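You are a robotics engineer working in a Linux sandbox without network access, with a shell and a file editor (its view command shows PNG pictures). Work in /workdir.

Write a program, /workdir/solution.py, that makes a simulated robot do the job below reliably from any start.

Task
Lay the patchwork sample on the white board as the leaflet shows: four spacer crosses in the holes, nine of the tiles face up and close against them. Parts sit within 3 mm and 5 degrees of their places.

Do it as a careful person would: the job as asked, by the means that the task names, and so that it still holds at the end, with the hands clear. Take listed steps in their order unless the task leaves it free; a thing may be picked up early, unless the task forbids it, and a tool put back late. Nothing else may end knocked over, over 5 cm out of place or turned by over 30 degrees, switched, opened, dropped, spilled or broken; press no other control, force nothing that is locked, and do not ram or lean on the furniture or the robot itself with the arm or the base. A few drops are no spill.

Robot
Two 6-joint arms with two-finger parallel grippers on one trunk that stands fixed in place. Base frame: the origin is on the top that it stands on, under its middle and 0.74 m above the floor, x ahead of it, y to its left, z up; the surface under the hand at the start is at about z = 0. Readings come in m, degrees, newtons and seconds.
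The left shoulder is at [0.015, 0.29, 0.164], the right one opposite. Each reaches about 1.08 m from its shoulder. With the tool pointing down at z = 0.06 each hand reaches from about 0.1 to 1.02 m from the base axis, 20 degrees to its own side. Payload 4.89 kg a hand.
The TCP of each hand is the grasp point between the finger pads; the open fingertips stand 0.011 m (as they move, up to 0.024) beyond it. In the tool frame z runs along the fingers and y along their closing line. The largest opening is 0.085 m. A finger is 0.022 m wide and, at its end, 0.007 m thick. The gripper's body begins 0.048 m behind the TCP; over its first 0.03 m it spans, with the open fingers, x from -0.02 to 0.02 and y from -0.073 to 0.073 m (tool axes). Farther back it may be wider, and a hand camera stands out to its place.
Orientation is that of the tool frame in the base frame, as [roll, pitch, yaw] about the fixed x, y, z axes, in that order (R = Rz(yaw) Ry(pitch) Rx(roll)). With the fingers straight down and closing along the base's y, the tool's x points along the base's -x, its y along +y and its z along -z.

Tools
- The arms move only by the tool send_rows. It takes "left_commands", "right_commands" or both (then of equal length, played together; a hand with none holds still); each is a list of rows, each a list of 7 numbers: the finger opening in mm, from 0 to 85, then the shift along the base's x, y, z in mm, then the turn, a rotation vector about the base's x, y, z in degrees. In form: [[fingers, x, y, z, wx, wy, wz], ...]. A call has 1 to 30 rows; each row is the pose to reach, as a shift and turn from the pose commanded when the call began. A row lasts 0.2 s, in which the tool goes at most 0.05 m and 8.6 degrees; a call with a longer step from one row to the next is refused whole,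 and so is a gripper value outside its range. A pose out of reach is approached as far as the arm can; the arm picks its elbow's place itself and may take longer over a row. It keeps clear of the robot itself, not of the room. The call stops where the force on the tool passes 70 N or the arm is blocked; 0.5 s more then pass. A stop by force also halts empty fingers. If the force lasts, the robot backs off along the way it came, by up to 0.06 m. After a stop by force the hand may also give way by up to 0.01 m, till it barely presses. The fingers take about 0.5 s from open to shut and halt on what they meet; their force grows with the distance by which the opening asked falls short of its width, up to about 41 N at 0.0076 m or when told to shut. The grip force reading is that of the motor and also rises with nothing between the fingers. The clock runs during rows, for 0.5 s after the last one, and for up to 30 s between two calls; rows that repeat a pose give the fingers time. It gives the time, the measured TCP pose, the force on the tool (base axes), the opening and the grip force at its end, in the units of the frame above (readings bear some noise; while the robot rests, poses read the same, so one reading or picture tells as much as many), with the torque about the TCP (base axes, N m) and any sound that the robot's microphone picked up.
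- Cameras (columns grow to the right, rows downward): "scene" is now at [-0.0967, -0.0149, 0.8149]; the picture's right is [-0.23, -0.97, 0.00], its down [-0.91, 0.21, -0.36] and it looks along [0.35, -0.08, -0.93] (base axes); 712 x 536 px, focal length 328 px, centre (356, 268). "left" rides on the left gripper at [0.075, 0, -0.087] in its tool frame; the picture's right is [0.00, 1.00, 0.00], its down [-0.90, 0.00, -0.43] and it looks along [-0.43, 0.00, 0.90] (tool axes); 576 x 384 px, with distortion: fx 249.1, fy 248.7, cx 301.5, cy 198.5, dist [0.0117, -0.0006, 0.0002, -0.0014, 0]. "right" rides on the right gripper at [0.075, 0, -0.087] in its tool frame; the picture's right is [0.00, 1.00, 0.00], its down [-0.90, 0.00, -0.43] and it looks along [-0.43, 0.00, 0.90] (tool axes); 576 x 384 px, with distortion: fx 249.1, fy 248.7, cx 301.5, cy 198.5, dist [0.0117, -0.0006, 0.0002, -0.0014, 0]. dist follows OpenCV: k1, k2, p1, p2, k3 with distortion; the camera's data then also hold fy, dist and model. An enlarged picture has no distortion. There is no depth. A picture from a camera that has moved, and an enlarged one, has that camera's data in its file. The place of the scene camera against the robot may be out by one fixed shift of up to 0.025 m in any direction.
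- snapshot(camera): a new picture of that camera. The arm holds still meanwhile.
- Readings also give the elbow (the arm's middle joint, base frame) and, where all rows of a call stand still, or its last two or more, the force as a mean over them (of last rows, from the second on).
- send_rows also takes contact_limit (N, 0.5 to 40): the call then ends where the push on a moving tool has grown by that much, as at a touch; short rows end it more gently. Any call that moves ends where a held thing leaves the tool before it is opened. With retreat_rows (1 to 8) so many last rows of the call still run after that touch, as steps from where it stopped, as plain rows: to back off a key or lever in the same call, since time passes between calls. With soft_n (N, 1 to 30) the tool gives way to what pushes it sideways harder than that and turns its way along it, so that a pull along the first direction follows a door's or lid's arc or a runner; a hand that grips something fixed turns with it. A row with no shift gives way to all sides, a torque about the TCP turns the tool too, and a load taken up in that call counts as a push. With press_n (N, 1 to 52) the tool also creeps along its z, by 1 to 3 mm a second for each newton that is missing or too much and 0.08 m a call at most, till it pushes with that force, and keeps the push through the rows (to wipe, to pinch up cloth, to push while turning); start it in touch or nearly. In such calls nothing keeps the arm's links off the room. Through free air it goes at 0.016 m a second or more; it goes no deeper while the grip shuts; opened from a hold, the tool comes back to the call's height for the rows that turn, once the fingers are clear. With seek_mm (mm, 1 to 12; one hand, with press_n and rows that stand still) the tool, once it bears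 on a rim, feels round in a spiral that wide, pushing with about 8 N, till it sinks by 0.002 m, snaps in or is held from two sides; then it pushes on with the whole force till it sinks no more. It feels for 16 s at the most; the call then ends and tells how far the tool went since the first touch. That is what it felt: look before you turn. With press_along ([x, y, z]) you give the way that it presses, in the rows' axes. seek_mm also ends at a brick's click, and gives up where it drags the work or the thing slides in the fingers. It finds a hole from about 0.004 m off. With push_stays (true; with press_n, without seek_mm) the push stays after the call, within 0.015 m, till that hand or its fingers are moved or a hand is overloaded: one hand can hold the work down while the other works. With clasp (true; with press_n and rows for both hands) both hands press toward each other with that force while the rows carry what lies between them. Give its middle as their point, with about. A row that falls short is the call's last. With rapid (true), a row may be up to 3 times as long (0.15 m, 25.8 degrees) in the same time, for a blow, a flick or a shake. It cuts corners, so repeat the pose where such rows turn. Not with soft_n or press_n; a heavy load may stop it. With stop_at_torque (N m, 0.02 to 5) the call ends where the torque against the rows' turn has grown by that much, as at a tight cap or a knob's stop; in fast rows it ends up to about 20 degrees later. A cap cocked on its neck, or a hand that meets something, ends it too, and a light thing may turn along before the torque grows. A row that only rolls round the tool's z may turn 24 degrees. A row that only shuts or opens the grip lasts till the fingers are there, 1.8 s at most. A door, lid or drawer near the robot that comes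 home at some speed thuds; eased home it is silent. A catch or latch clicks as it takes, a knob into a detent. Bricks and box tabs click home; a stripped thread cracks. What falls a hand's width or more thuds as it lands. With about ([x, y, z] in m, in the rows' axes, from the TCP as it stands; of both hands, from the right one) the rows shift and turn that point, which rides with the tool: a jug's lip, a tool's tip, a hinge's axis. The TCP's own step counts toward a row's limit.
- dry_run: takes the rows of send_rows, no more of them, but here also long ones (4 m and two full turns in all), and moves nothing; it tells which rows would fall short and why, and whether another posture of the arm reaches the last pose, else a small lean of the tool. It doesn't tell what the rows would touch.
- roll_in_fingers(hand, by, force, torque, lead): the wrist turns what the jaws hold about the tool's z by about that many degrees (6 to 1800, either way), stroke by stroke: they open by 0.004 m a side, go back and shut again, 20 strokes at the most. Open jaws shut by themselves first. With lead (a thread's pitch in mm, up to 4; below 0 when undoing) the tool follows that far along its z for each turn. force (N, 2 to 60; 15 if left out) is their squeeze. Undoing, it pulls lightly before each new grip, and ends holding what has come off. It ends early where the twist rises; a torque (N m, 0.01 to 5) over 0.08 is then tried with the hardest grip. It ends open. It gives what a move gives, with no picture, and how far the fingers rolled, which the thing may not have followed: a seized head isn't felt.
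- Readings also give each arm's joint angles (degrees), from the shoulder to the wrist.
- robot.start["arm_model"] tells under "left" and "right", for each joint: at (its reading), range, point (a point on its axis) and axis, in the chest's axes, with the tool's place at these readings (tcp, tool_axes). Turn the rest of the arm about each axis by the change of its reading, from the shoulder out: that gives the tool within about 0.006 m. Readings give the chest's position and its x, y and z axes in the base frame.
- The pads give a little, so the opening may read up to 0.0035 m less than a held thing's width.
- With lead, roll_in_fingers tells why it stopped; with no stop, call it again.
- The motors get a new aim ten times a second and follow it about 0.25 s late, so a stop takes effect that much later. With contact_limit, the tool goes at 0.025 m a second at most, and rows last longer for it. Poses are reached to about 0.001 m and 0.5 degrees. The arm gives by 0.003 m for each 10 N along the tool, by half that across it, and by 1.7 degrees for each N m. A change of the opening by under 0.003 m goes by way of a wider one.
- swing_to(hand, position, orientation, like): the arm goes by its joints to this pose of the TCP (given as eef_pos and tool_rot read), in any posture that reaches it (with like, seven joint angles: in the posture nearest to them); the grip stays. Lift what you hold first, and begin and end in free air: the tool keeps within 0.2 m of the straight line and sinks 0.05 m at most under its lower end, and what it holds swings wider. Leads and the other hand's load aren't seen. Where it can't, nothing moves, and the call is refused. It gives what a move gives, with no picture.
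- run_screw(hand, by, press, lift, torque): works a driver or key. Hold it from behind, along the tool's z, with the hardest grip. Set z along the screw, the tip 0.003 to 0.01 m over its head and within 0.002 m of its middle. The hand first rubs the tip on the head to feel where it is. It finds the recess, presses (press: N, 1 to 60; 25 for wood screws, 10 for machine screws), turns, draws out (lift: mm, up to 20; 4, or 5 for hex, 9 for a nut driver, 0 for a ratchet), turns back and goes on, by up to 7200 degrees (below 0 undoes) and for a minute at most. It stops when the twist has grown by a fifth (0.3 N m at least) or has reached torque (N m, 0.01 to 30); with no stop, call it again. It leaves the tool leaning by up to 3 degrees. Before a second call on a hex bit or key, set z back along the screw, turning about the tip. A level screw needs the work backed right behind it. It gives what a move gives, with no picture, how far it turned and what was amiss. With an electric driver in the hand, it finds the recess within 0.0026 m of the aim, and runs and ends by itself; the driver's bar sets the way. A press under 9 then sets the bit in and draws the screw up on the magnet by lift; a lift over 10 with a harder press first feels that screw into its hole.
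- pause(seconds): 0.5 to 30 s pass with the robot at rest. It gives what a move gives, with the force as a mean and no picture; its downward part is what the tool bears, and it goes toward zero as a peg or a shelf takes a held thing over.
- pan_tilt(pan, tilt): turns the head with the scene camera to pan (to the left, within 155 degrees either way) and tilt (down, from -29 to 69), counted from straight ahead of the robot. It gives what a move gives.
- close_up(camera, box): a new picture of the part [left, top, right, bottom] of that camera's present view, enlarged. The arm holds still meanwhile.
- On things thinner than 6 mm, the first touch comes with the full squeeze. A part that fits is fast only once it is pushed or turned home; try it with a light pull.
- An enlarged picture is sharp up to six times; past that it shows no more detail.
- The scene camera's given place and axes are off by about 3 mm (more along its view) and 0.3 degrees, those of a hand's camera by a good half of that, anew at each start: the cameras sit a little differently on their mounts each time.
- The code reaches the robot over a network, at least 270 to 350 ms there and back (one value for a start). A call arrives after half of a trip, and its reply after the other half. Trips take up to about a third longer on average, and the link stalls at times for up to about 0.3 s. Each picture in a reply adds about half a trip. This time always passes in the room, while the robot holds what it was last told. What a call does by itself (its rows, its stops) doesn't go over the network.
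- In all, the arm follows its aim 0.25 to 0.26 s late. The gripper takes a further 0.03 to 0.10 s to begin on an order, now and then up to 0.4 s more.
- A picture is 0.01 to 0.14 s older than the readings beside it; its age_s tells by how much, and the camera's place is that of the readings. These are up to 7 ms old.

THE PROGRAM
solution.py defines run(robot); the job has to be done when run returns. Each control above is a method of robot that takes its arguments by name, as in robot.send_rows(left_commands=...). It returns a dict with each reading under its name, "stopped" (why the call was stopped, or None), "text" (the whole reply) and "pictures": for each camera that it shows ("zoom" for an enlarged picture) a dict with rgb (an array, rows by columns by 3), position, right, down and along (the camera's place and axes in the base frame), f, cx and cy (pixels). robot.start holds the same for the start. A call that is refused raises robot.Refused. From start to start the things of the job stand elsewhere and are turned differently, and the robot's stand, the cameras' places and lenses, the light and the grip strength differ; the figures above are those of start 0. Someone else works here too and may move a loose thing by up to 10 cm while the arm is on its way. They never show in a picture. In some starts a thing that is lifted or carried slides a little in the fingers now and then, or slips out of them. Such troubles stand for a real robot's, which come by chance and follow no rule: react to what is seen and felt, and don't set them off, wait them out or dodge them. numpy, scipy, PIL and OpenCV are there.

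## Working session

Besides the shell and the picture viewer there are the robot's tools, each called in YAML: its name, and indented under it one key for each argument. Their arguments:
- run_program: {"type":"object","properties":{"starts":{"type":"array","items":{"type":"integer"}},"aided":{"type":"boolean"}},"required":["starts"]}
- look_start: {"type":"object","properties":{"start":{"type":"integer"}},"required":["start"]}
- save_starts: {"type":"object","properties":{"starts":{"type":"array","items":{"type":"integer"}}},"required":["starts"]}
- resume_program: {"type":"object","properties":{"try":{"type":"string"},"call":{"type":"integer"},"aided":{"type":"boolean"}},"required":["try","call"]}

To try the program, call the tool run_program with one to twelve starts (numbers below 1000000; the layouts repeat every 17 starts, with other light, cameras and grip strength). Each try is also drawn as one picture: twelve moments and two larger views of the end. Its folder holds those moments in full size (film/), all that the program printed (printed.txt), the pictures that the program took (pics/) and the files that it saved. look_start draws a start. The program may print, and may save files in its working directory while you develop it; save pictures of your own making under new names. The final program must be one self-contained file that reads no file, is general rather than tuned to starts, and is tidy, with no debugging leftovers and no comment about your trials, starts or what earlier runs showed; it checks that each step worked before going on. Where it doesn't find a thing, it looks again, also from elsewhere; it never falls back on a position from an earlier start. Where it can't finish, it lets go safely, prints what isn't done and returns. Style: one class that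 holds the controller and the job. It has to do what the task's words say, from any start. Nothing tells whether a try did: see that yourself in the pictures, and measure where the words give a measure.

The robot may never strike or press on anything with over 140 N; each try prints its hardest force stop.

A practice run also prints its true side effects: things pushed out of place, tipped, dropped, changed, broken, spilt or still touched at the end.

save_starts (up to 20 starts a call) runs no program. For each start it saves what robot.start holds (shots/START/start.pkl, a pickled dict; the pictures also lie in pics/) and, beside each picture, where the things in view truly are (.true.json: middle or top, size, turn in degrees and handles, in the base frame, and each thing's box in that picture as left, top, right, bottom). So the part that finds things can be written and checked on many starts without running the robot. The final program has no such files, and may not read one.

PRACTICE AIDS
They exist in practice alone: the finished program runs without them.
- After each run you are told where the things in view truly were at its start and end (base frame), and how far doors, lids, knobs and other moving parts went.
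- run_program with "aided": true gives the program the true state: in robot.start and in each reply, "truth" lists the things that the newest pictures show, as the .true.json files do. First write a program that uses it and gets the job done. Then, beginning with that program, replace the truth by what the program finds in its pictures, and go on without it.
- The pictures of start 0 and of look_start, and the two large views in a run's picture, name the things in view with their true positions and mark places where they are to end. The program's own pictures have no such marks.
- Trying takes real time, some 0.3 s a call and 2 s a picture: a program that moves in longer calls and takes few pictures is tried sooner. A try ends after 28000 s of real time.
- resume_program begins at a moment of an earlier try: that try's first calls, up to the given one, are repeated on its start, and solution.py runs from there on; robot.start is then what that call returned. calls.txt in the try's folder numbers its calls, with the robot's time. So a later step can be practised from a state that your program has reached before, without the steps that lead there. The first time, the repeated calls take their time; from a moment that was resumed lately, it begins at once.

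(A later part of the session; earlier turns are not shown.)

```bash
cd /workdir; cat dev/p3_motion.py dev/p4_look.py
```

```text
# ---------------------------------------------------------------- the job

class Trouble(Exception):
    """A step did not work; the message tells what was seen or felt."""


class Patchwork:
    """The controller and the job."""

    def __init__(self, robot):
        self.robot = robot
        self.state = dict(robot.start)
        chest = np.array(self.state["chest position"])
        self.shoulder = {hand: chest + robot.start["arm_model"][hand]["point"][0] for hand in HANDS}
        self.aim = {hand: self.tool(hand) for hand in HANDS}
        self.opening = {hand: WIDE for hand in HANDS}
        self.mount = {hand: np.linalg.inv(self.tool(hand)) @ camera_pose(robot.start["pictures"][hand])
                      for hand in HANDS}
        self.gains = {camera: np.ones(3) for camera in (*HANDS, "scene")}
        self.scene_camera = None
        self.board = None
        self.signs = []  # the leaflet and the card: pose and size
        self.faces = {}  # the pattern that belongs in each slot
        self.tiles = {}  # where the tile for each slot was last seen
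        self.crosses = []
        self.bare = None  # where on TABLE nothing stands but known parts
        self.touched = False  # whether a hand has come down to the parts since the last survey
        self.held = None  # the hand that holds a part, the part, the grasp, and the tool's pose in the part's frame
        self.trying, self.tried = [], []  # hand and tool pose, of the present move and of those that led to trouble

    # ------------------------------------------------------------ moving

    def tool(self, hand):
        turn = Rotation.from_euler("xyz", self.state[hand + "_tool_rot"], degrees=True)
        return frame(self.state[hand + "_eef_pos"], turn.as_rotvec())

    def joints(self, hand):
        return np.delete(self.state[hand + "_joint angles"], 2) * DEG

    def gap(self, hand):
        return self.state[hand + "_finger_gap"]

    def rows(self, hand, poses):
        aim = self.aim[hand]
        rows = [np.r_[self.opening[hand] * 1000, (pose - aim)[:3, 3] * 1000, turn_between(aim, pose) / DEG]
                for pose in poses]
        return {hand + "_commands": np.round(rows, 3).tolist()}

    def send(self, hand, poses, **options):
        """Plays the poses as rows; tells whether the last one was reached."""
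        reply = self.robot.send_rows(**self.rows(hand, poses), **options)
        self.state.update(reply)
        tool = self.tool(hand)
        reached = (not reply["stopped"] and "press_n" not in options
                   and distance(tool, poses[-1]) < 0.005 and angle(tool, poses[-1]) < 2 * DEG)
        self.aim[hand] = poses[-1] if reached else tool
        return reached

    def follow(self, hand, poses, step, **options):
        """Follows a dense path that begins at the present aim."""
        poses = spaced(np.array(poses), step, 7 * DEG)
        for first in range(0, len(poses), 20):
            part = poses[first:first + 20]
            reached = self.send(hand, part + part[-1:], **options)
            if not (reached or self.state["stopped"]) and distance(self.tool(hand), part[-1]) < 0.02:
                reached = self.send(hand, [blend(self.tool(hand), part[-1], share) for share in (0.5, 1, 1)], **options)
            if not reached:
                return False
        return True

    def line(self, hand, goal, step=0.02, **options):
        start = self.aim[hand]
        count = 2 + int(4 * max(distance(start, goal) / step, angle(start, goal) / (7 * DEG)))
        return self.follow(hand, [blend(start, goal, share) for share in np.linspace(0, 1, count)], step, **options)

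    def load(self, hand):
        """Balls in the tool frame that fill the hand and the corners of what it holds."""
        local = hand_balls(self.opening[hand])
        if self.held and self.held.hand == hand:
            corners = carried(np.linalg.inv(self.held.grip), self.held.part.corners)
            local = np.vstack([local, np.insert(corners, 3, 0.002, 1)])
        return local

    def room(self, hand, joints, partner=None):
        """For each joint set, by how much the arm has more room than it needs."""
        other = partner_of(hand)
        partner = self.joints(other) if partner is None else partner
        trunk, forearm, wrist = arm_balls(self.shoulder[hand], joints, self.load(hand))
        moving = np.concatenate([trunk[:, 6:], forearm, wrist], 1)
        standing = np.concatenate(arm_balls(self.shoulder[other], partner[None], hand_balls(WIDE)), 1)
        rooms = [room_between(trunk, wrist) - 0.037,
                 room_between(forearm, wrist[:, 11:]) - 0.020,
                 room_between(moving, MAST) - 0.010,
                 room_between(moving, standing) - 0.034,
                 0.68 - (np.abs(moving[..., 1]) + moving[..., 3]).max(1),
                 np.minimum(joints - JOINT_LOW, JOINT_HIGH - joints).min(1)]
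        rooms += [room_to_sign(moving, pose, size) - 0.012 for pose, size in self.signs]
        return np.nan_to_num(np.min(rooms, 0), nan=-1.0)

    def route(self, hand, goal):
        """A free path of tool poses to a joint set: straight if possible, else by way of one stop."""
        shoulder, start, load = self.shoulder[hand], self.joints(hand), self.load(hand)
        ends = np.array([start, goal])
        tools = tool_poses(shoulder, ends)
        needed = min(0.0, self.room(hand, ends).min()) - 0.003
        floor = min(lowest(tools, load).min(), 0.1)

        def leg(first, last):
            for joints in (straight_joints(shoulder, first, last, 300), np.linspace(first, last, 300)):
                if self.room(hand, joints[::8]).min() > needed and np.abs(np.diff(joints, axis=0)).max() < 2 * DEG:
                    poses = tool_poses(shoulder, joints)
                    sag = np.maximum(floor - lowest(poses, load), 0)
                    if sag.max() < 0.03:
                        poses[:, 2, 3] += sag
                        return list(poses)
            return []

        path = leg(start, goal)
        if path:
            return path
        places = np.array(list(itertools.product((0.2, 0.28, 0.36), np.arange(-0.42, 0.43, 0.07),
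                                                 (0.10, 0.16, 0.25, 0.35, 0.45))))
        places = places[np.argsort(np.linalg.norm(places[:, None] - tools[:, :3, 3], axis=2).sum(1))]
        stops = joints_for(shoulder, np.array([tool_down(place, 0) for place in places]))
        stops = np.array([np.r_[stop[:5], roll] for stop in stops for roll in (ends[:, 5].mean(), *ends[:, 5])])
        for stop in stops[self.room(hand, stops) > 0]:
            there = leg(start, stop)
            onward = there and leg(stop, goal)
            if onward:
                return there + onward
        raise Trouble(f"the {hand} arm finds no free way")

    def travel(self, hand, goal, step=0.04):
        """Goes to a tool pose or a joint set round whatever stands in the way."""
        if goal.ndim == 2:
            path = self.route(hand, joints_for(self.shoulder[hand], goal[None])[0]) + [goal]
        else:
            path = self.route(hand, goal)
        if not self.follow(hand, path, step):
            raise Trouble(f"the {hand} arm did not get through: {self.state['stopped'] or 'it fell short'}")

    def park(self, hand, posture):
        if np.abs(self.joints(hand) - posture).max() > 3 * DEG:
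            self.travel(hand, posture)

    def rest(self):
        for hand in HANDS:
            self.park(hand, REST)

    def make_way(self, hand, posture=REST):
        """Parks the other arm, so that this one can work."""
        other = partner_of(hand)
        if self.tool(other)[2, 3] > 0.45 and np.abs(self.joints(other) - posture).max() > 3 * DEG:
            if self.room(other, np.linspace(self.joints(other), posture, 20)).min() < 0:
                self.park(hand, REST)
        self.park(other, posture)

    def set_opening(self, hand, opening, rows=3):
        if opening != self.opening[hand]:
            steps = np.linspace(self.opening[hand], opening, rows + 1)[1:].tolist() + [opening] * 3
            self.opening[hand] = opening
            commands = [[step * 1000, 0, 0, 0, 0, 0, 0] for step in steps]
            self.state.update(self.robot.send_rows(**{hand + "_commands": commands}))

    def settle(self, hand, goal, shift=0.0006, turn=0.5 * DEG):
        """Comes to a pose precisely. The arm ignores tiny steps, so each trial begins with a hop."""
        for _ in range(8):
            tool = self.tool(hand)
            if distance(tool, goal) < shift and angle(tool, goal) < turn:
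                return
            aim = frame(rotvec=0.8 * turn_between(tool, goal)) @ self.aim[hand]
            aim[:3, 3] = (self.aim[hand] + 0.8 * (goal - tool))[:3, 3]
            hop = moved(aim @ spun(1.5 * DEG * (angle(tool, goal) > turn)), UP * 0.003)
            self.send(hand, [hop, hop, aim, aim, aim])

    def creep(self, hand, direction, force, rows, **options):
        """Creeps on with a limited push; tells how far the tool went."""
        before = self.tool(hand)
        along = np.asarray(direction) / np.linalg.norm(direction)
        self.send(hand, [self.aim[hand]] * rows, press_n=force, press_along=along.tolist(), **options)
        return (self.tool(hand) - before)[:3, 3] @ along

    # ------------------------------------------------------------ looking

    def look(self, camera, points):
        """A view of the scene camera or a hand's camera, enlarged to these points."""
        if camera in HANDS:
            self.state.update(self.robot.pause(seconds=0.5))
        pose = self.tool(camera) @ self.mount[camera] if camera in HANDS else self.scene_camera
        lens = self.robot.start["pictures"][camera]
        size = np.array(lens["rgb"].shape[1::-1], float)
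        pixels = project(SimpleNamespace(pose=pose, f=lens["f"], centre=(lens["cx"], lens["cy"])), points)
        pixels = np.clip(pixels.reshape(-1, 2), 0, size)
        half = size / 2 * max((np.ptp(pixels, axis=0) / size).max(), 1 / 6)
        middle = np.clip((pixels.min(0) + pixels.max(0)) / 2, half, size - half)
        box = np.clip(np.r_[middle - half, middle + half], 0, np.tile(size, 2))
        picture = self.robot.close_up(camera=camera, box=box.tolist())["pictures"]["zoom"]
        return SimpleNamespace(rgb=np.float32(picture["rgb"] * self.gains[camera]), pose=pose, f=picture["f"],
                               centre=np.array([picture["cx"], picture["cy"]]) - 0.5)

    def look_round(self, camera, place, half):
        return self.look(camera, place + lattice(half, half, half))

    def read_signs(self):
        """Finds the board, the leaflet and the card, and takes the nine faces from the card."""
        self.robot.pan_tilt(pan=0, tilt=69)
        self.scene_camera = camera_pose(self.robot.snapshot(camera="scene")["pictures"]["scene"])
        overview = self.look("scene", [(0.1, -0.55, 0), (0.1, 0.55, 0), (0.75, 0, 0.28)])
        board = find_board(overview, (0.33, 0), 0.25)[0]
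        view = self.look_round("scene", board[:3, 3], 0.14)
        board, contrast = find_board(view, board[:2, 3], 0.02)
        if contrast < 3:
            raise Trouble("the board is not seen")
        self.balance("scene", view, board)
        self.board = raised(board, BOARD_Z)
        self.scene_camera = overview.pose = moved(self.scene_camera, UP * (BOARD_Z - board[2, 3]))
        leaflet, card = (find_sign(overview, outline)[0] for outline in (LEAFLET_OUTLINE, CARD_OUTLINE))
        view = self.look("scene", carried(card @ frame((CARD_MIDDLE, 0, 0)), lattice(0.12, 0.12, 0.12)))
        card, contrast = fit_outline(view, CARD_OUTLINE[1:], card[None], (0.003, 0.0004), [1, 1, 1, 8, 8, 8])
        if contrast < 3:
            raise Trouble("the card is not seen")
        self.signs = [(leaflet, LEAFLET), (card, CARD)]
        for slot in SLOTS:
            cell = card @ frame((CARD_MIDDLE + slot[0] * CARD_PITCH, slot[1] * CARD_PITCH, 0))
            self.faces[slot] = sample(view, view.rgb.mean(2), carried(cell, FACE * CARD_CELL / TILE))

    def calibrate(self):
        """Looks at the holes from several sides to learn the hand cameras' mounts and the board's pose."""
        mounts, board, sightings = self.mount, self.board, []
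        for hand in HANDS:
            self.make_way(hand)
            ahead = np.arctan2(*(board[:3, 3] - self.shoulder[hand])[1::-1])
            for aside, height, turn, lean in ((0, 0.11, 0, 0), (0, 0.05, -115, 0), (0.04, 0.11, 0, 0), (0, 0.04, 0, 0),
                                              (0, 0.05, 115, 0), (-0.04, 0.11, 0, 0), (0, 0.06, 0, -25)):
                self.travel(hand, tool_down(carried(board, (0, aside, height)), ahead + turn * DEG, lean * DEG))
                reach = 0.040 if height > 0.1 else 0.010
                view = self.look_round(hand, board[:3, 3], PITCH / 2 + HOLE + reach)
                sightings.append((hand, self.tool(hand), view, find_holes(view, board, reach)))
                self.mount, board, error = fit_mounts(mounts, board, sightings)
            self.balance(hand, view, board)
        if error > 0.0005:
            self.mount = mounts
            raise Trouble(f"the hand cameras' views of the holes disagree by {error * 1000:.1f} mm")
        change = board @ np.linalg.inv(self.board)
        self.board, self.scene_camera = board, change @ self.scene_camera
        self.signs = [(change @ pose, size) for pose, size in self.signs]

    def balance(self, camera, view, board):
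        """Sets a camera's colours so that the board looks white."""
        white = np.nanmedian(sample(view, view.rgb, carried(board, lattice(0.02, 0.02, 0.002))), (0, 1))
        self.gains[camera] = self.gains[camera] * white.mean() / white

    def survey(self):
        """Finds the parts and the bare table anew with the scene camera."""
        laid = {slot: tile for slot, tile in self.tiles.items() if self.in_place(slot)}
        seated = [cross for cross in self.crosses if self.hole_of(cross)]
        self.rest()
        self.touched = False
        close = self.look_round("scene", self.board[:3, 3], 0.15)
        middles = np.array(list(itertools.product((0.42, 0.08), (0, -0.39, 0.39), [TILE_THICK])))
        views = [self.look("scene", middle + lattice(0.21, 0.235, 0.005)) for middle in middles]
        self.tiles, self.bare = {}, np.zeros(TABLE.shape[:2], bool)
        for view, middle in zip(views, middles):
            self.note_tiles(view, middle, 0.22)
        self.note_tiles(close, self.board[:3, 3] + UP * TILE_THICK, 0.13, TILE_LEANS)
        # A tile that has fallen on the work hides it, so what was in place is taken to be so still.
        if any(slot not in self.tiles or over(self.board, BOARD_HALF, self.tiles[slot].pose[:3, 3])
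               for slot in SLOTS if slot not in laid):
            self.tiles.update(laid)
            self.crosses = seated
        else:
            self.crosses = [cross for cross in seated
                            if np.mean(sample(close, redness(close.rgb), carried(cross.pose, HANDLE)) > PALE) > 0.9]
        for view in views:
            self.note_crosses(view)

    def search(self, found):
        """Looks over the table with the hand cameras until a missing part is found."""
        for hand, (x, y, yaw, lean) in itertools.product(HANDS, LOOKOUTS):
            if found():
                return
            side = np.sign(self.shoulder[hand][1])
            tool = tool_down((x, side * y, 0.25), side * yaw * DEG, lean * DEG)
            if self.room(hand, joints_for(self.shoulder[hand], tool[None]), REST) > 0:
                self.make_way(hand)
                self.travel(hand, tool)
                middle = raised(tool, TILE_THICK)[:3, 3] + spun(side * yaw * DEG)[:3, 0] * 0.005 * lean
                view = self.look_round(hand, middle, 0.22)
                self.note_tiles(view, middle, 0.22)
                self.note_tiles(view, middle, 0.15, TILE_LEANS)
                self.note_crosses(view)

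    def note_tiles(self, view, middle, reach, tilts=(np.eye(4),)):
        """Adds the tiles in a view to the known ones."""
        missing = {slot: face for slot, face in self.faces.items() if slot not in self.tiles}
        matches = [match_faces(view, missing, middle, reach, tilt) for tilt in tilts if missing]
        for slot in missing:
            for score, guess in sorted((match[slot] for match in matches), key=lambda one: -one[0])[:4]:
                tile = self.tile_at(view, slot, guess) if score > 0.4 else None
                if tile is not None:
                    self.tiles[slot] = new_tile(slot, tile)
                    self.bare |= over(tile, TILE / 2 + 0.004, TABLE)
                    break

    def note_crosses(self, view):
        """Adds the crosses in a view to the known ones; an outline may hold more than one."""
        leaflet = project(view, carried(self.signs[0][0], LEAFLET_PRINT).reshape(-1, 3))
        for pixels in orange_outlines(view):
            while inside(view, pixels).all() and hull_distance(leaflet, pixels).mean() > 0:
                rest = self.off_crosses(view, pixels)
                cross, error = self.resting_cross(view, rest) if len(rest) > 50 else (None, np.inf)
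                if error > 0.0015 or any(apart(cross, known.pose) < 0.012 for known in self.crosses):
                    break
                self.crosses.append(new_cross(cross))
        self.note_bare(view)

    def resting_cross(self, view, pixels, rests=CROSS_RESTS, freedom=(0.01, 0.01, 0, 0, 0, 0.5), guesses=()):
        """The cross that best explains an outline and fits what lies under it, and the mean error."""
        def doubt(cross):
            middle, low = carried(cross, CROSS_MIDDLE), carried(cross, CROSS_POINTS)[:, 2].min()
            if not over(self.board, BOARD_HALF, middle):
                return 0.0003 * abs(table - (low < 0.004))
            level = BOARD_Z + TILE_THICK * any(over(tile.pose, TILE / 2, middle) for tile in self.tiles.values())
            seated = any(distance(seat_pose(self.board, corner), cross) < 0.004 for corner in CORNERS)
            return 0.0003 * (abs(low - level) > 0.004 and not seated)

        round_it = pixels + (pixels - (pixels.min(0) + pixels.max(0)) / 2) * 0.3
        columns, rows = np.clip(round_it, 0, np.array(view.rgb.shape[1::-1]) - 1).astype(int).T
        table = np.mean(redness(view.rgb[rows, columns]) < GREEN)
        return find_cross(view, pixels, rests, freedom, doubt, guesses)

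    def off_crosses(self, view, pixels, but=None):
        """Those pixels of an outline that do not belong to a known cross."""
        for cross in self.crosses:
            if cross is not but:
                corners = project(view, carried(cross.pose, CROSS_POINTS))
                pixels = pixels[hull_distance(corners, pixels) * pixel_size(view, cross.pose[:3, 3]) > 0.003]
        return pixels

    def note_bare(self, view):
        """Marks where a view shows the table. Crosses count as table, since their shapes are known."""
        red = redness(cv2.GaussianBlur(view.rgb, (0, 0), 1.0))
        orange = smoothed(view, (red > ORANGE).astype(np.float32), self.board[:3, 3], 0.001) > 0.05
        free = ((red < GREEN) | orange).astype(np.float32)
        for z in (0, TILE_THICK - 0.001):
            self.bare |= sample(view, free, TABLE + UP * z) > 0.5

    def tile_at(self, view, slot, guess):
        """The pose of a tile near a guess, set down on the table or the board if it lies flat; else None."""
        tile, score = fit_face(view, self.faces[slot], guess)
        if tile[2, 2] > np.cos(8 * DEG):
            z = TILE_THICK + BOARD_Z * over(self.board, BOARD_HALF, tile[:3, 3])
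            close = tile[2, 2] > np.cos(3 * DEG) and abs(tile[2, 3] - z) < 0.001 + 0.012 * distance(tile, view.pose)
            level = frame(level_hit(view, project(view, tile[:3, 3]), z)) @ spun(heading(tile))
            level, level_score = fit_face(view, self.faces[slot], level, level=True)
            if close or level_score > score:
                tile, score = level, level_score
        return tile if score > 0.62 and tile[2, 2] > 0.62 and -0.01 < tile[2, 3] < 0.07 else None

    def cross_at(self, hand, view, part, expected, fit):
        """The best fit to the outline of a cross near this pose, as far as nothing hides it."""
        middle, fits = carried(expected, CROSS_MIDDLE), []
        centre, scale = project(view, middle), pixel_size(view, middle)
        for pixels in orange_outlines(view, PALE) + orange_outlines(view):
            near = np.linalg.norm(pixels - centre, axis=1) * scale < 0.035
            pixels = self.off_crosses(view, pixels[near & inside(view, pixels)], part)
            for box, half in finger_boxes(self.gap(hand)):
                finger = project(view, carried(self.tool(hand), box + SIGNS * (half + 0.0008)))
                pixels = pixels[hull_distance(finger, pixels) > 0]
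            large = len(pixels) > 30 and np.ptp(pixels, axis=0).max() * scale > 0.01
            if large and np.linalg.norm(pixels.mean(0) - centre) * scale < 0.02:
                fits.append(fit(pixels))
        return min(fits, key=lambda found: found[1], default=(None, np.inf))

    def see(self, hand, part):
        """Measures a resting part with the hand's camera, near the place where it was last seen."""
        def fit(pixels):
            level = self.resting_cross(view, pixels, guesses=[part.pose])
            if level[1] < 0.00025:
                return level
            cross, error = self.resting_cross(view, pixels, CROSS_LEANS, (0.01, 0.01, 0.002, 0.3, 0.3, 0.3))
            return (set_down(view, cross), error) if error < 0.6 * level[1] else level

        if part.slot is None:
            view = self.look(hand, carried(part.pose, CROSS_MIDDLE) + SIGNS * 0.026)
            cross, error = self.cross_at(hand, view, part, part.pose, fit)
            found = error < 0.0015 and not (self.hole_of(part) and distance(cross, part.pose) > 0.01)
            poses = quarter_turns(cross) if found else []
        else:
            place, face = part.pose[:3, 3], {part.slot: self.faces[part.slot]}
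            view = self.look_round(hand, place, 0.055)
            guess = match_faces(view, face, place, 0.02, moved(part.pose, -place))[part.slot][1]
            tile = self.tile_at(view, part.slot, guess)
            poses = [] if tile is None else self.alike(part.slot, tile)
        self.note_bare(view)
        if not poses:
            raise Trouble(f"the {part.name} is not where it was")
        part.pose = nearest(poses, part.pose)

    def see_held(self):
        """Measures how the held part sits in the fingers; gives the tool's pose in the part's frame."""
        def fit(pixels):
            found = fit_cross(view, pixels, expected, tool, (0.0002, 0.001, 0.0002, 0.01, 0.003, 0.03))
            if found[1] < 0.00012:
                return found
            freedom = (0.002, 0.001, 0.002, 0.1, 0.15, 0.1)
            guess = min(slid, key=lambda cross: mean_error(outline_errors(view, pixels, cross)))
            found = min((fit_cross(view, pixels, cross, tool, freedom) for cross in (expected, guess)),
                        key=lambda one: one[1])
            own = pixels[outline_errors(view, pixels, found[0]) < 0.001]
            return fit_cross(view, own, found[0], tool, freedom) if len(own) > 40 else found

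        self.check_hold()
        if not self.held.grasp.exact:
            return self.held.grip
        hand, part = self.held.hand, self.held.part
        tool = self.tool(hand)
        expected, pads = tool @ np.linalg.inv(self.held.grip), tool @ frame(UP * 0.017)
        slid = pads @ SLIDES @ np.linalg.inv(pads) @ expected
        if part.slot is None:
            view = self.look(hand, carried(expected, CROSS_MIDDLE) + SIGNS * 0.018)
            pose, error = self.cross_at(hand, view, part, expected, fit)
            good = error < 0.0004
        else:
            view = self.look(hand, carried(expected, SIGNS * (0.036, 0.036, 0.008)))
            face = self.faces[part.slot]
            pose, score = max((fit_face(view, face, guess) for guess in (expected, likeliest(view, face, slid))),
                              key=lambda one: one[1])
            good = score > 0.55
        if not good:
            raise Trouble(f"the {part.name} does not sit in the fingers as expected")
        return np.linalg.inv(pose) @ self.tool(hand)

    def alike(self, slot, tile):
        """The poses in which a tile looks the same as in this one."""
        face = texture(self.faces[slot], 3)
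        return [pose for k, pose in enumerate(quarter_turns(tile)) if np.mean(face * np.rot90(face, k)) > 0.8]
```

```bash
cd /workdir; cat dev/p5_job.py
```

```text
    # ------------------------------------------------------------ planning

    def obstacles(self, part):
        """Points on everything that stands on the table, but this part."""
        unknown = TABLE[cv2.morphologyEx(np.uint8(~self.bare), cv2.MORPH_OPEN, np.ones((3, 3))) > 0]
        unknown[:, 2] = BOARD_Z
        for side in (-1, 1):
            bracket = self.board @ frame((0, side * (BOARD_HALF + BRACKET_HALF), 0))
            unknown[over(bracket, BRACKET_HALF + 0.004, unknown), 2] = BRACKET_Z
        points = [unknown, carried(self.board, lattice(BOARD_HALF, BOARD_HALF, 0.003))]
        points += [carried(other.pose, other.points) for other in (*self.tiles.values(), *self.crosses)
                   if other is not part]
        return np.vstack([some.reshape(-1, 3) for some in points])

    def effort(self, hand, tools, support, park):
        """What it costs an arm to come down to each of these poses; infinite where it has no room."""
        shoulder = self.shoulder[hand]
        joints = joints_for(shoulder, tools)
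        above = joints_for(shoulder, np.array([lifted(tool, support) for tool in tools]))
        room = np.minimum(self.room(hand, joints, park), self.room(hand, above, park))
        cost = (np.interp(room, [-0.008, 0, 0.015], [12, 3, 0]) + 2 * np.linalg.norm(tools[:, :3, 3] - shoulder, axis=1)
                + 0.1 * np.abs(joints[:, 5] - self.joints(hand)[5]) + 0.7 * (self.tool(hand)[2, 3] > 0.45)
                + 20 * tools[:, 2, 1] ** 2)
        for tried_hand, tried in self.tried:
            cost += 3 * (tried_hand == hand) * (np.abs((tools - tried) * (1, 1, 1, 10)).max((1, 2)) < 0.2)
        return np.where(room > -0.008, cost, np.inf)

    def picks(self, part, pose):
        """The ways to take a part that lies at this pose, the easiest first."""
        obstacles, support = self.obstacles(part), underside(part, pose)
        grasps = list(part.grasps(pose))
        tools = np.array([grasp.tool for grasp in grasps])
        arms = list(itertools.product(HANDS, PARKS))
        efforts = np.array([self.effort(hand, tools, support, park) + 2 * (park is not REST) for hand, park in arms])
        ways = []
        for grasp, effort in zip(grasps, efforts.T):
            if np.isinf(effort.min()):
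                continue
            openings = np.add(grasp.width, part.slacks)
            shut, *free = (clearance(grasp.tool, gap, obstacles, support) for gap in (grasp.width, *openings))
            free = np.minimum(free, shut)
            tight = np.maximum(0.003 - free, 0) * 1000 + np.arange(len(free)) + 20 * (free < 0.0005)
            cost = grasp.cost + tight.min()
            for hand in HANDS:
                best = min((k for k, arm in enumerate(arms) if arm[0] == hand), key=effort.__getitem__)
                ways.append(SimpleNamespace(hand=hand, park=arms[best][1], grasp=grasp, free=free[tight.argmin()],
                                            opening=openings[tight.argmin()], cost=cost + effort[best]))
        return sorted((way for way in ways if np.isfinite(way.cost)), key=lambda way: way.cost)

    def puts(self, part, pose, way, goals):
        """The goals at which a part, taken from this pose in this way, can be let go of, the easiest first."""
        obstacles, tools = self.obstacles(part), np.array(goals) @ np.linalg.inv(pose) @ way.grasp.tool
        efforts = self.effort(way.hand, tools, BOARD_Z, way.park)
        for k in np.argsort(efforts)[:np.isfinite(efforts).sum()]:
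            if all(clearance(tools[k], way.grasp.width + slack, obstacles, BOARD_Z) > 0.001
                   for slack in (part.slacks[1], 0)):
                yield goals[k]

    def direct_way(self, part, pose, ways):
        """The first of these ways to take a part from which it can be put in its place."""
        for way in ways:
            for goal in self.puts(part, pose, way, self.homes(part)) if way.grasp.exact else []:
                return SimpleNamespace(**vars(way), goal=goal)
        return None

    def plan(self, part):
        """A way to the part's place or, where that is much easier, to a stop at which it is taken anew."""
        ways = self.picks(part, part.pose)
        best = self.direct_way(part, part.pose, ways) or SimpleNamespace(cost=np.inf)
        for way in ways[:3]:
            for stop in itertools.islice(self.puts(part, part.pose, way, self.stops(part)), 12):
                if best.cost < way.cost + 10:
                    break
                onward = self.direct_way(part, stop, self.picks(part, stop))
                detour = 6 + (onward.cost if onward else 40)
                if way.cost + detour < best.cost:
                    best = SimpleNamespace(**vars(way), goal=stop)
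                    best.cost += detour
        return best

    def homes(self, part):
        """The poses to which a part is brought. A corner tile stays out by a finger's thickness."""
        if part.slot is None:
            return [pose for corner in self.empty_holes() for pose in quarter_turns(seat_pose(self.board, corner))]
        outs = [(0.016, 0.001), (0.001, 0.016)] if part.slot in CORNERS else [(0.0003, 0.0003)]
        return [pose for out in outs for pose in
                self.alike(part.slot, slot_pose(self.board, part.slot) @ frame((*np.multiply(out, part.slot), 0)))]

    def stops(self, part):
        """Free poses near the corners of the board, where a part can be put down and taken anew."""
        if part.slot is not None:
            rests, turns = [frame(UP * TILE_THICK)], 4
        elif part.pose[2, 2] < -0.8:  # a cross that stands on its handle is set down aslant, so that it lies down
            rests, turns = quarter_turns(lying(125 * DEG, 45 * DEG)), 12
        else:
            middle = carried(part.pose, CROSS_MIDDLE)
            rests, turns = [moved(part.pose, (-middle[0], -middle[1], -underside(part, part.pose)))], 12
        obstacles = self.obstacles(part)
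        high = obstacles[obstacles[:, 2] > BOARD_Z + 0.003]
        spots = [self.board @ frame((x * 0.072, y * 0.072, 0)) for x, y in CORNERS]
        return [spot @ spun(2 * np.pi * k / turns) @ rest
                for spot in spots if not over(spot, 0.03, high).any() for k in range(turns) for rest in rests]

    # ------------------------------------------------------------ handling

    def holds(self):
        return abs(self.gap(self.held.hand) - self.held.grasp.width) < 0.006

    def check_hold(self):
        if not self.holds():
            raise Trouble(f"the fingers are {self.gap(self.held.hand) * 1000:.0f} mm apart "
                          f"and do not hold the {self.held.part.name}")

    def descend(self, hand, tool):
        self.touched = True
        if not (self.line(hand, raised(tool, self.aim[hand][2, 3])) and self.line(hand, tool, 0.005, contact_limit=5)):
            raise Trouble(f"the {hand} hand was stopped on its way down: {self.state['stopped'] or 'it fell short'}")

    def rise(self, hand, support, aside=np.zeros(3)):
        """Goes up from the support to the height for carrying, at first aslant if it has to step aside."""
        top = moved(lifted(self.aim[hand], support), aside)
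        knee = [moved(self.aim[hand], aside + UP * np.linalg.norm(aside))] if aside.any() else []
        if not all(self.line(hand, pose, 0.012) for pose in knee + [top]):
            raise Trouble(f"the {hand} hand was stopped on its way up: {self.state['stopped'] or 'it fell short'}")

    def sidestep(self, part):
        """The level shift with which a part rises past the mast and the feet of the arms."""
        aside, points = np.zeros(3), carried(part.pose, part.points)[:, :2]
        for post, radius in [(np.zeros(2), 0.085)] + [(shoulder[:2], 0.108) for shoulder in self.shoulder.values()]:
            away = points.mean(0) - post
            aside[:2] += away / np.linalg.norm(away) * max(radius - np.linalg.norm(points - post, axis=1).min(), 0)
        return aside

    def approach(self, part):
        """Brings a hand over a part and measures it; gives the way to take it, or None if it may stay."""
        for needed in (0.0005, 0.0005, -0.002, -0.002):
            way, before = self.plan(part), part.pose
            if np.isinf(way.cost):
                raise Trouble(f"no hand gets at the {part.name}")
            way.grip = np.linalg.inv(before) @ way.grasp.tool
            self.trying = [(way.hand, pose @ way.grip) for pose in (before, way.goal)]
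            self.make_way(way.hand, way.park)
            self.set_opening(way.hand, max(way.opening, 0.032))
            self.travel(way.hand, lifted(way.grasp.tool, underside(part, before)))
            self.see(way.hand, part)
            if self.nearly_home(part):
                return None
            if (way.free > needed and distance(before, part.pose) < np.clip(way.free, 0.001, 0.004)
                    and angle(before, part.pose) < 5 * DEG):
                return way
        raise Trouble(f"there is no room for the fingers at the {part.name}")

    def bring(self, part):
        """Takes a part, carries it to the planned goal and looks how it came to lie."""
        way = self.approach(part)
        if way is None:
            return
        hand, aside = way.hand, self.sidestep(part)
        self.set_opening(hand, way.opening)
        self.descend(hand, part.pose @ way.grip)
        self.settle(hand, part.pose @ way.grip)
        self.held = SimpleNamespace(hand=hand, part=part, grasp=way.grasp, grip=way.grip)
        self.set_opening(hand, max(way.grasp.width - 0.012, 0), rows=6)
        self.held.grip = np.linalg.inv(part.pose) @ self.tool(hand)
        self.check_hold()
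        self.rise(hand, underside(part, part.pose), aside)
        part.pose = moved(part.pose, aside)
        self.check_hold()
        self.put(way.goal)
        self.see(hand, part)

    def put(self, goal):
        """Carries the held part over its goal, measures it in the fingers, lowers it and lets go."""
        hand, part = self.held.hand, self.held.part
        support, opening = underside(part, goal), self.held.grasp.width + part.slacks[1]
        first_touch = (BOARD_Z if part.slot is None else BOARD_Z - PEG + CROSS_TOP) - support
        for _ in range(3):
            for _ in range(3):
                self.travel(hand, lifted(goal @ self.held.grip, support), 0.025)
                before, self.held.grip = self.held.grip, self.see_held()
                if distance(before, self.held.grip) < 0.0015 and angle(before, self.held.grip) < 3 * DEG:
                    break
            if clearance(goal @ self.held.grip, opening, self.obstacles(part), BOARD_Z - 0.001) < 0:
                raise Trouble(f"the {part.name} has slid too far in the fingers")
            start = moved(goal, UP * (first_touch + 0.012)) @ self.held.grip
            self.descend(hand, start)
            self.settle(hand, start, 0.0015, 0.35 * DEG)
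            if self.lower(goal, first_touch):
                self.set_opening(hand, opening)
                self.held, part.pose = None, goal
                return self.rise(hand, support)
            self.line(hand, raised(self.aim[hand], lifted(goal @ self.held.grip, support)[2, 3]), 0.01)
        raise Trouble(f"the {part.name} does not go down into its place")

    def lower(self, goal, first_touch):
        """Creeps onto the vertical through the goal and down along it; tells whether the held part got home."""
        def to_go():
            return (goal - self.tool(hand) @ np.linalg.inv(self.held.grip))[:3, 3]

        def home(within):
            self.check_hold()
            return -to_go()[2] < within

        hand = self.held.hand
        for _ in range(8):
            if -to_go()[2] < first_touch + 0.003:
                break
            self.creep(hand, (*to_go()[:2], -0.003), 3, 2)
        for force in (3, 6):
            for _ in range(10):
                if self.creep(hand, -UP, force, int(np.clip(-to_go()[2] * 1000, 3, 20))) < 0.001:
                    break
            if home(0.002):
                return True
        if self.held.part.slot is None and not home(0.004):
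            self.creep(hand, -UP, 8, 4, seek_mm=4)
        return home(0.004)

    def push(self, part, axis):
        """Pushes a tile against the crosses along an axis of the board, with the edges of both fingers."""
        inward = -part.slot[axis] * self.board[:3, axis]
        misfit = self.misfit(part)
        run_up = 0.005 + 0.03 * misfit[3]
        start = raised(part.pose, BOARD_Z + 0.003 + fingertip(PUSH_GAP))[:3, 3]
        start = start - inward * (TILE / 2 + FINGER_HALF + run_up)
        tools = np.array([tool_down(start, np.arctan2(sign * inward[1], sign * inward[0])) for sign in (1, -1)])
        efforts = np.array([self.effort(hand, tools, BOARD_Z, REST) for hand in HANDS])
        which, turn = np.unravel_index(efforts.argmin(), efforts.shape)
        hand, tool = HANDS[which], tools[turn]
        if np.isinf(efforts.min()) or clearance(tool, PUSH_GAP, self.obstacles(part), BOARD_Z) < 0.001:
            raise Trouble(f"there is no room to push the {part.name}")
        self.trying = [(hand, tool)]
        self.make_way(hand)
        self.set_opening(hand, PUSH_GAP)
        self.travel(hand, lifted(tool, BOARD_Z))
        self.descend(hand, tool)
        self.settle(hand, tool)
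        end = moved(tool, inward * (run_up + misfit[axis]))
        self.line(hand, moved(end, -inward * 0.003), 0.002, contact_limit=4)
        for _ in range(6):
            left = (end - self.tool(hand))[:3, 3] @ inward
            if left < 0.0003 or (self.creep(hand, inward, 2, 3) < 0.0003 and left < 0.001):
                break
        self.line(hand, moved(self.aim[hand], -inward * 0.004))
        self.rise(hand, BOARD_Z)
        part.pose = moved(part.pose, inward * misfit[axis])
        self.set_opening(hand, TILE + part.slacks[0])
        self.line(hand, moved(self.aim[hand], inward * (TILE / 2 + FINGER_HALF)))
        self.see(hand, part)

    def let_go(self):
        """Puts a held part back where it was taken and draws the hands up."""
        if self.held:
            hand, part = self.held.hand, self.held.part
            tool = part.pose @ self.held.grip
            if self.holds() and distance(self.tool(hand), tool) > 0.003:
                with contextlib.suppress(Trouble, self.robot.Refused):
                    above = lifted(tool, underside(part, part.pose))
                    self.line(hand, raised(self.aim[hand], max(self.aim[hand][2, 3], above[2, 3])), 0.012)
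                    self.travel(hand, above, 0.025)
                    self.descend(hand, tool)
            self.set_opening(hand, min(max(self.gap(hand), self.held.grasp.width) + part.slacks[1], WIDE))
            self.held = None
        for hand in HANDS:
            if self.aim[hand][2, 3] < 0.11:
                self.line(hand, raised(self.aim[hand], 0.11), 0.012)

    # ------------------------------------------------------------ the steps

    def hole_of(self, cross):
        """The hole in which a cross sits squarely, or None."""
        for corner in CORNERS:
            seat = seat_pose(self.board, corner)
            if distance(seat, cross.pose) < 0.002 and angle(nearest(quarter_turns(cross.pose), seat), seat) < 4 * DEG:
                return corner
        return None

    def empty_holes(self):
        filled = [self.hole_of(cross) for cross in self.crosses]
        return [corner for corner in CORNERS if corner not in filled]

    def misfit(self, tile):
        """A tile's offset from its slot along the board's axes, outward if it has an outer side; then its turn."""
        slot = slot_pose(self.board, tile.slot)
        x, y, z = carried(np.linalg.inv(slot), tile.pose[:3, 3])
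        offsets = [offset * side if side else abs(offset) for offset, side in zip((x, y, z), (*tile.slot, 0))]
        return np.array([*offsets, angle(nearest(self.alike(tile.slot, tile.pose), slot), slot)])

    def in_place(self, slot):
        if slot not in self.tiles:
            return False
        misfit = self.misfit(self.tiles[slot])
        return np.linalg.norm(misfit[:3]) < 0.002 and misfit[3] < 3 * DEG

    def nearly_home(self, part):
        """Whether a part is in its place, or lies so that pushing it inward takes it there."""
        if part.slot is None:
            return self.hole_of(part) is not None
        *offsets, height, turn = self.misfit(part)
        if part.slot == MIDDLE or height > 0.001 or turn > 12 * DEG:
            return self.in_place(part.slot)
        if part.slot in EDGES:
            return max(np.abs(offsets)) < 0.007
        return max(offsets) < 0.019 and min(offsets) > (-0.0015 if max(offsets) < 0.008 else -0.0002)

    def set_cross(self):
        def loose():
            return [cross for cross in self.crosses if not self.hole_of(cross)]

        self.search(loose)
        if not loose():
            raise Trouble("no loose cross is seen")
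        cross = min(loose(), key=lambda one: self.plan(one).cost - 12 * (one.pose[2, 2] < 0.7))
        for _ in range(3):
            self.bring(cross)
            if self.nearly_home(cross):
                return
        raise Trouble("the cross does not sit squarely in its hole")

    def lay_tile(self, slot):
        self.search(lambda: slot in self.tiles)
        if slot not in self.tiles:
            raise Trouble(f"the {NAMES[slot]} tile is not seen")
        tile = self.tiles[slot]
        for _ in range(6):
            outward = self.misfit(tile)[:2] * np.abs(slot)
            if not self.nearly_home(tile):
                self.bring(tile)
            elif outward.max() > 0.001 or not self.in_place(slot):
                self.push(tile, np.argmax(outward + 0.01 * np.abs(slot)))
            else:
                break
        if not self.in_place(slot):
            raise Trouble(f"the {tile.name} does not lie in its place")

    def still_to_do(self):
        """The steps that are not done, in the leaflet's order."""
        steps = [(f"the {NAMES[corner]} cross", self.set_cross) for corner in self.empty_holes()]
        return steps + [(f"the {NAMES[slot]} tile", functools.partial(self.lay_tile, slot))
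                        for slot in SLOTS if not self.in_place(slot)]

    def prepare(self):
        for hand in HANDS:
            self.line(hand, raised(self.aim[hand], max(self.aim[hand][2, 3], 0.40)), 0.04)
        self.rest()
        self.read_signs()
        self.calibrate()

    def work(self):
        """Works through the steps; after any trouble, and at the end, it looks over the whole table again."""
        failures, ready = collections.Counter(), False
        for _ in range(50):
            step, left = "the preparation", None
            try:
                if not ready:
                    self.prepare()
                    ready = True
                self.survey()
                while self.still_to_do():
                    (step, action), left = self.still_to_do()[0], len(self.still_to_do())
                    action()
                if not self.touched:
                    return self.rest()
            except (Trouble, self.robot.Refused) as trouble:
                print(f"Trouble with {step}: {trouble}.")
                self.tried, self.trying = self.tried + self.trying, []
                self.let_go()
                failures[left] += 1
                if failures[left] == 9:
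                    break
        steps = [step for step, _ in self.still_to_do()] if ready else ["the whole sample"]
        print("Not done:", ", ".join(steps) or "the last check")


def run(robot):
    Patchwork(robot).work()
```

```bash
cd /workdir; cat dev/x_log.py dev/x_trace.py dev/x_drop2.py; cat dev/replay.py; ls runs | tail -30; df -h /workdir | tail -1
```

```text
import pickle, time, traceback
np.set_printoptions(precision=4, suppress=True, linewidth=170)
LOG = []
_look = Patchwork.look
def look(self, camera, points):
    v = _look(self, camera, points)
    LOG.append(dict(camera=camera, rgb=v.rgb.clip(0,255).astype(np.uint8), pose=v.pose.copy(), f=v.f, centre=v.centre, t=self.state['time_s'],
                    tool=self.tool(camera) if camera in HANDS else None, gap=self.gap(camera) if camera in HANDS else None,
                    by=[f.name for f in traceback.extract_stack()[-5:-1]]))
    return v
Patchwork.look = look
def dump(s, **more):
    keep = {k: v for k, v in vars(s).items() if k not in ('robot', 'state')}
    pickle.dump(dict(views=LOG, job=keep, **more), open('log.pkl', 'wb'))

def mm(v): return np.round(np.asarray(v)*1000,1).tolist()
def rv(a,b): return np.round(turn_between(a,b)/DEG,1).tolist()
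def wrap(name, after):
    f=getattr(Patchwork,name)
    def g(self,*a,**k):
        pre=SimpleNamespace(t=time.process_time(),poses=[x.pose.copy() for x in a if hasattr(x,'slot')])
        r=f(self,*a,**k); msg=after(self,r,pre,*a,**k)
        if msg: TR.append(f"{self.state['time_s']:6.1f} #{self.robot.n} {name} {msg}")
        return r
    setattr(Patchwork,name,g)
TR=[]
_print=print
def print(*a): TR.append("!! "+" ".join(map(str,a))); "Not done" in str(a[0]) and _print(*a)
def tilt(p): return round(np.arccos(np.clip(abs(p[2,2]),0,1))/DEG,1)
wrap('calibrate',lambda s,r,p: f"board {mm(s.board[:2,3])} {heading(s.board)/DEG:.2f} gains {[g.round(2).tolist() for g in s.gains.values()]}")
wrap('survey',lambda s,r,p: f"tiles {len(s.tiles)} crosses {[(mm(carried(c.pose,CROSS_MIDDLE)),tilt(c.pose)) for c in s.crosses]} misfits {[(k,mm(s.misfit(t)[:3]),round(s.misfit(t)[3]/DEG,1)) for k,t in s.tiles.items() if abs(s.misfit(t)[:3]).max()<.03]} cpu {time.process_time()-p.t:.1f}".replace('np.float64',''))
wrap('plan',lambda s,w,p,part: 'NONE' if np.isinf(w.cost) else f"{part.name} at {mm(part.pose[:3,3])} {w.hand} park {w.park[0]/DEG:.0f} lean {tilt(w.grasp.tool)} w {w.grasp.width*1000:.0f} open {w.opening*1000:.0f} free {w.free*1000:.1f} cost {w.cost:.1f} goal {mm(carried(np.linalg.inv(s.board),w.goal[:3,3]))} cpu {time.process_time()-p.t:.1f}")
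wrap('see',lambda s,r,p,h,part: f"v{len(LOG)-1} {part.name} {mm(part.pose[:3,3])} tilt {tilt(part.pose)} change {mm((part.pose-p.poses[0])[:3,3])} {rv(p.poses[0],part.pose)}")
_sh=Patchwork.see_held
def see_held(s):
    g=s.held.grip; h=s.held.hand; n=len(LOG)
    try: r=_sh(s)
    finally:
        if len(LOG)>n: LOG[-1]['grip']=g
    TR.append(f"{s.state['time_s']:6.1f} #{s.robot.n} held v{len(LOG)-1} {mm((np.linalg.inv(r)-np.linalg.inv(g))[:3,3])} {rv(np.linalg.inv(g),np.linalg.inv(r))} gap {s.gap(h)} F {s.state.get(h+'_mean force')}")
    return r
Patchwork.see_held=see_held
wrap('settle',lambda s,r,p,h,goal,*a: f"{mm((s.tool(h)-goal)[:3,3])} {rv(goal,s.tool(h))}")
wrap("creep",lambda s,r,p,h,d,f,n,**k: (f>3 or k) and f"F{f} n{n} {k or ''} went {r*1000:.1f} at {mm(s.tool(h)[:3,3])} force {s.state.get(h+'_mean force')} {s.state['stopped'] or ''}")
wrap('lower',lambda s,r,p,goal,ft: f"{r} off {mm((s.tool(s.held.hand)@np.linalg.inv(s.held.grip)-goal)[:3,3])} {rv(goal,s.tool(s.held.hand)@np.linalg.inv(s.held.grip))}")
wrap('push',lambda s,r,p,part,axis: f"{part.name} axis {axis} -> {mm(s.misfit(part)[:3])} {s.misfit(part)[3]/DEG:.1f}")
wrap('send',lambda s,r,p,h,poses,**k: None if r or 'press_n' in k else f"NOT REACHED {h} {k} {s.state['stopped']} off {mm((s.tool(h)-poses[-1])[:3,3])} {rv(poses[-1],s.tool(h))} force {s.state[h+'_wrist_force']}")
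class Counting:
    def __init__(s,r): s.r=r; s.n=0; s.start=r.start; s.Refused=r.Refused
    def __getattr__(s,k):
        def f(**a):
            s.n+=1; r=getattr(s.r,k)(**a)
            for l in r.get('text','').splitlines():
                if any(w in l.lower() for w in ('sound','thud','heard','click','crack')): TR.append(f'   #{s.n} TEXT {l}')
            return r
        return f
def run(robot):
    s=Patchwork(Counting(robot))
    try: s.work()
    except Exception: print(traceback.format_exc())
    open('trace.txt','w').write('\n'.join(TR)+'\n')
    for p in (*s.tiles.values(),*s.crosses): p.grasps=None
    s.held=None
    dump(s)
import copy
_survey=Patchwork.survey
def survey(s):
    _survey(s)
    if not FIRST:
        d=copy.deepcopy({k:v for k,v in vars(s).items() if k not in('robot','state')})
        for p in (*d['tiles'].values(),*d['crosses']): p.grasps=None
        FIRST.append(d); pickle.dump(d,open('first.pkl','wb'))
FIRST=[]; Patchwork.survey=survey

RNG=np.random.default_rng()
ARMED=[False,0]; P_DROP=0.6
_put=Patchwork.put
def put(s,goal):
    ARMED[0]=RNG.random()<P_DROP and ARMED[1]<2
    ARMED[1]=ARMED[1]+1 if ARMED[0] else 0
    return _put(s,goal)
Patchwork.put=put
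_follow=Patchwork.follow
def follow(s,hand,poses,step,**k):
    if not (s.held and ARMED[0]): return _follow(s,hand,poses,step,**k)
    ARMED[0]=False
    poses=spaced(np.array(poses),step,7*DEG); poses+=poses[-1:]*4
    at=[carried(np.linalg.inv(s.board),(p@np.linalg.inv(s.held.grip))[:3,3]) for p in poses]
    near=[i for i,a in enumerate(at[:-3]) if np.abs(a[:2]).max()<.15] or [0]
    i=int(RNG.choice(near)); first=max(0,i-15)
    for a in range(0,first,20):
        if not s.send(hand,poses[a:min(a+20,first)]): return False
    rows=s.rows(hand,poses[first:i+4]); g=s.opening[hand]*1000; w=s.gap(hand)*1000+4
    R=rows[hand+'_commands']
    for r in R[max(i-first-1,0):]: r[0]=w
    R+=[R[-1]]*2+[[g]+R[-1][1:]]*4
    s.state.update(s.robot.send_rows(**rows)); s.aim[hand]=s.tool(hand)
    print(f"INJECTED drop of {s.held.part.name} at {mm(at[i])}")
    s.state['stopped']='dropped'
    return False
Patchwork.follow=follow
"""Replays logged views through the present perception code."""
from lib import *
import re
def job(d):
    L=load(d+'/log.pkl'); J=L['job']
    st=pickle.load(open(f"/workdir/shots/{int(d.split('start')[-1])%17}/start.pkl",'rb'))
    p=Patchwork(SimpleNamespace(start=st))
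    for k in ('board','signs','faces'): setattr(p,k,getattr(J,k))
    p.bare=np.zeros(TABLE.shape[:2],bool); p.park=lambda *a:None
    for v in L['views']:
        v.rgb[(v.rgb[...,2]<40)&(v.rgb[...,1]>200)&(v.rgb[...,0]>200),2]=255
    return p,L['views'],open(d+'/trace.txt').read().splitlines()
def feed(p,V,i):
    it=iter(V[i:])
    def look(c,pts):
        v=next(it); return v
    p.look=look; v=V[i]
    if v.tool is not None: p.tool=lambda h:v.tool; p.gap=lambda h:v.gap
def tilt(p): return round(float(np.arccos(np.clip(p[2,2],-1,1))/DEG))
def mm(v): return np.round(np.asarray(v)*1000).astype(int).tolist()
def surveys(d):
    p,V,tr=job(d); last=None
    for i,v in enumerate(V):
        if 'survey' in v.by and 'look_round' in v.by:
            feed(p,V,i); t=time.time(); p.survey()
            s=f"tiles {len(p.tiles)} {[(NAME[k],mm(x.pose[:3,3]),tilt(x.pose)) for k,x in p.tiles.items() if tilt(x.pose)>2]} crosses "+' '.join(f"{'S' if p.hole_of(c) else mm(carried(c.pose,CROSS_MIDDLE))+[tilt(c.pose)]}" for c in p.crosses)
            if s!=last: print(d[5:],i,s,f'{time.time()-t:.0f}s',flush=True)
            last=s
if __name__=='__main__':
    for d in sys.argv[1:]: surveys(d)
017_start59
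017_start60
017_start61
017_start63
017_start66
017_start67
018_start68
018_start70
018_start71
018_start73
018_start76
018_start77
018_start79
018_start80
018_start81
018_start82
018_start83
018_start84
019_start100
019_start101
019_start85
019_start86
019_start87
019_start88
019_start90
019_start93
019_start94
019_start96
019_start97
019_start99
/dev/vda        252G   14G   68G  17% /
```

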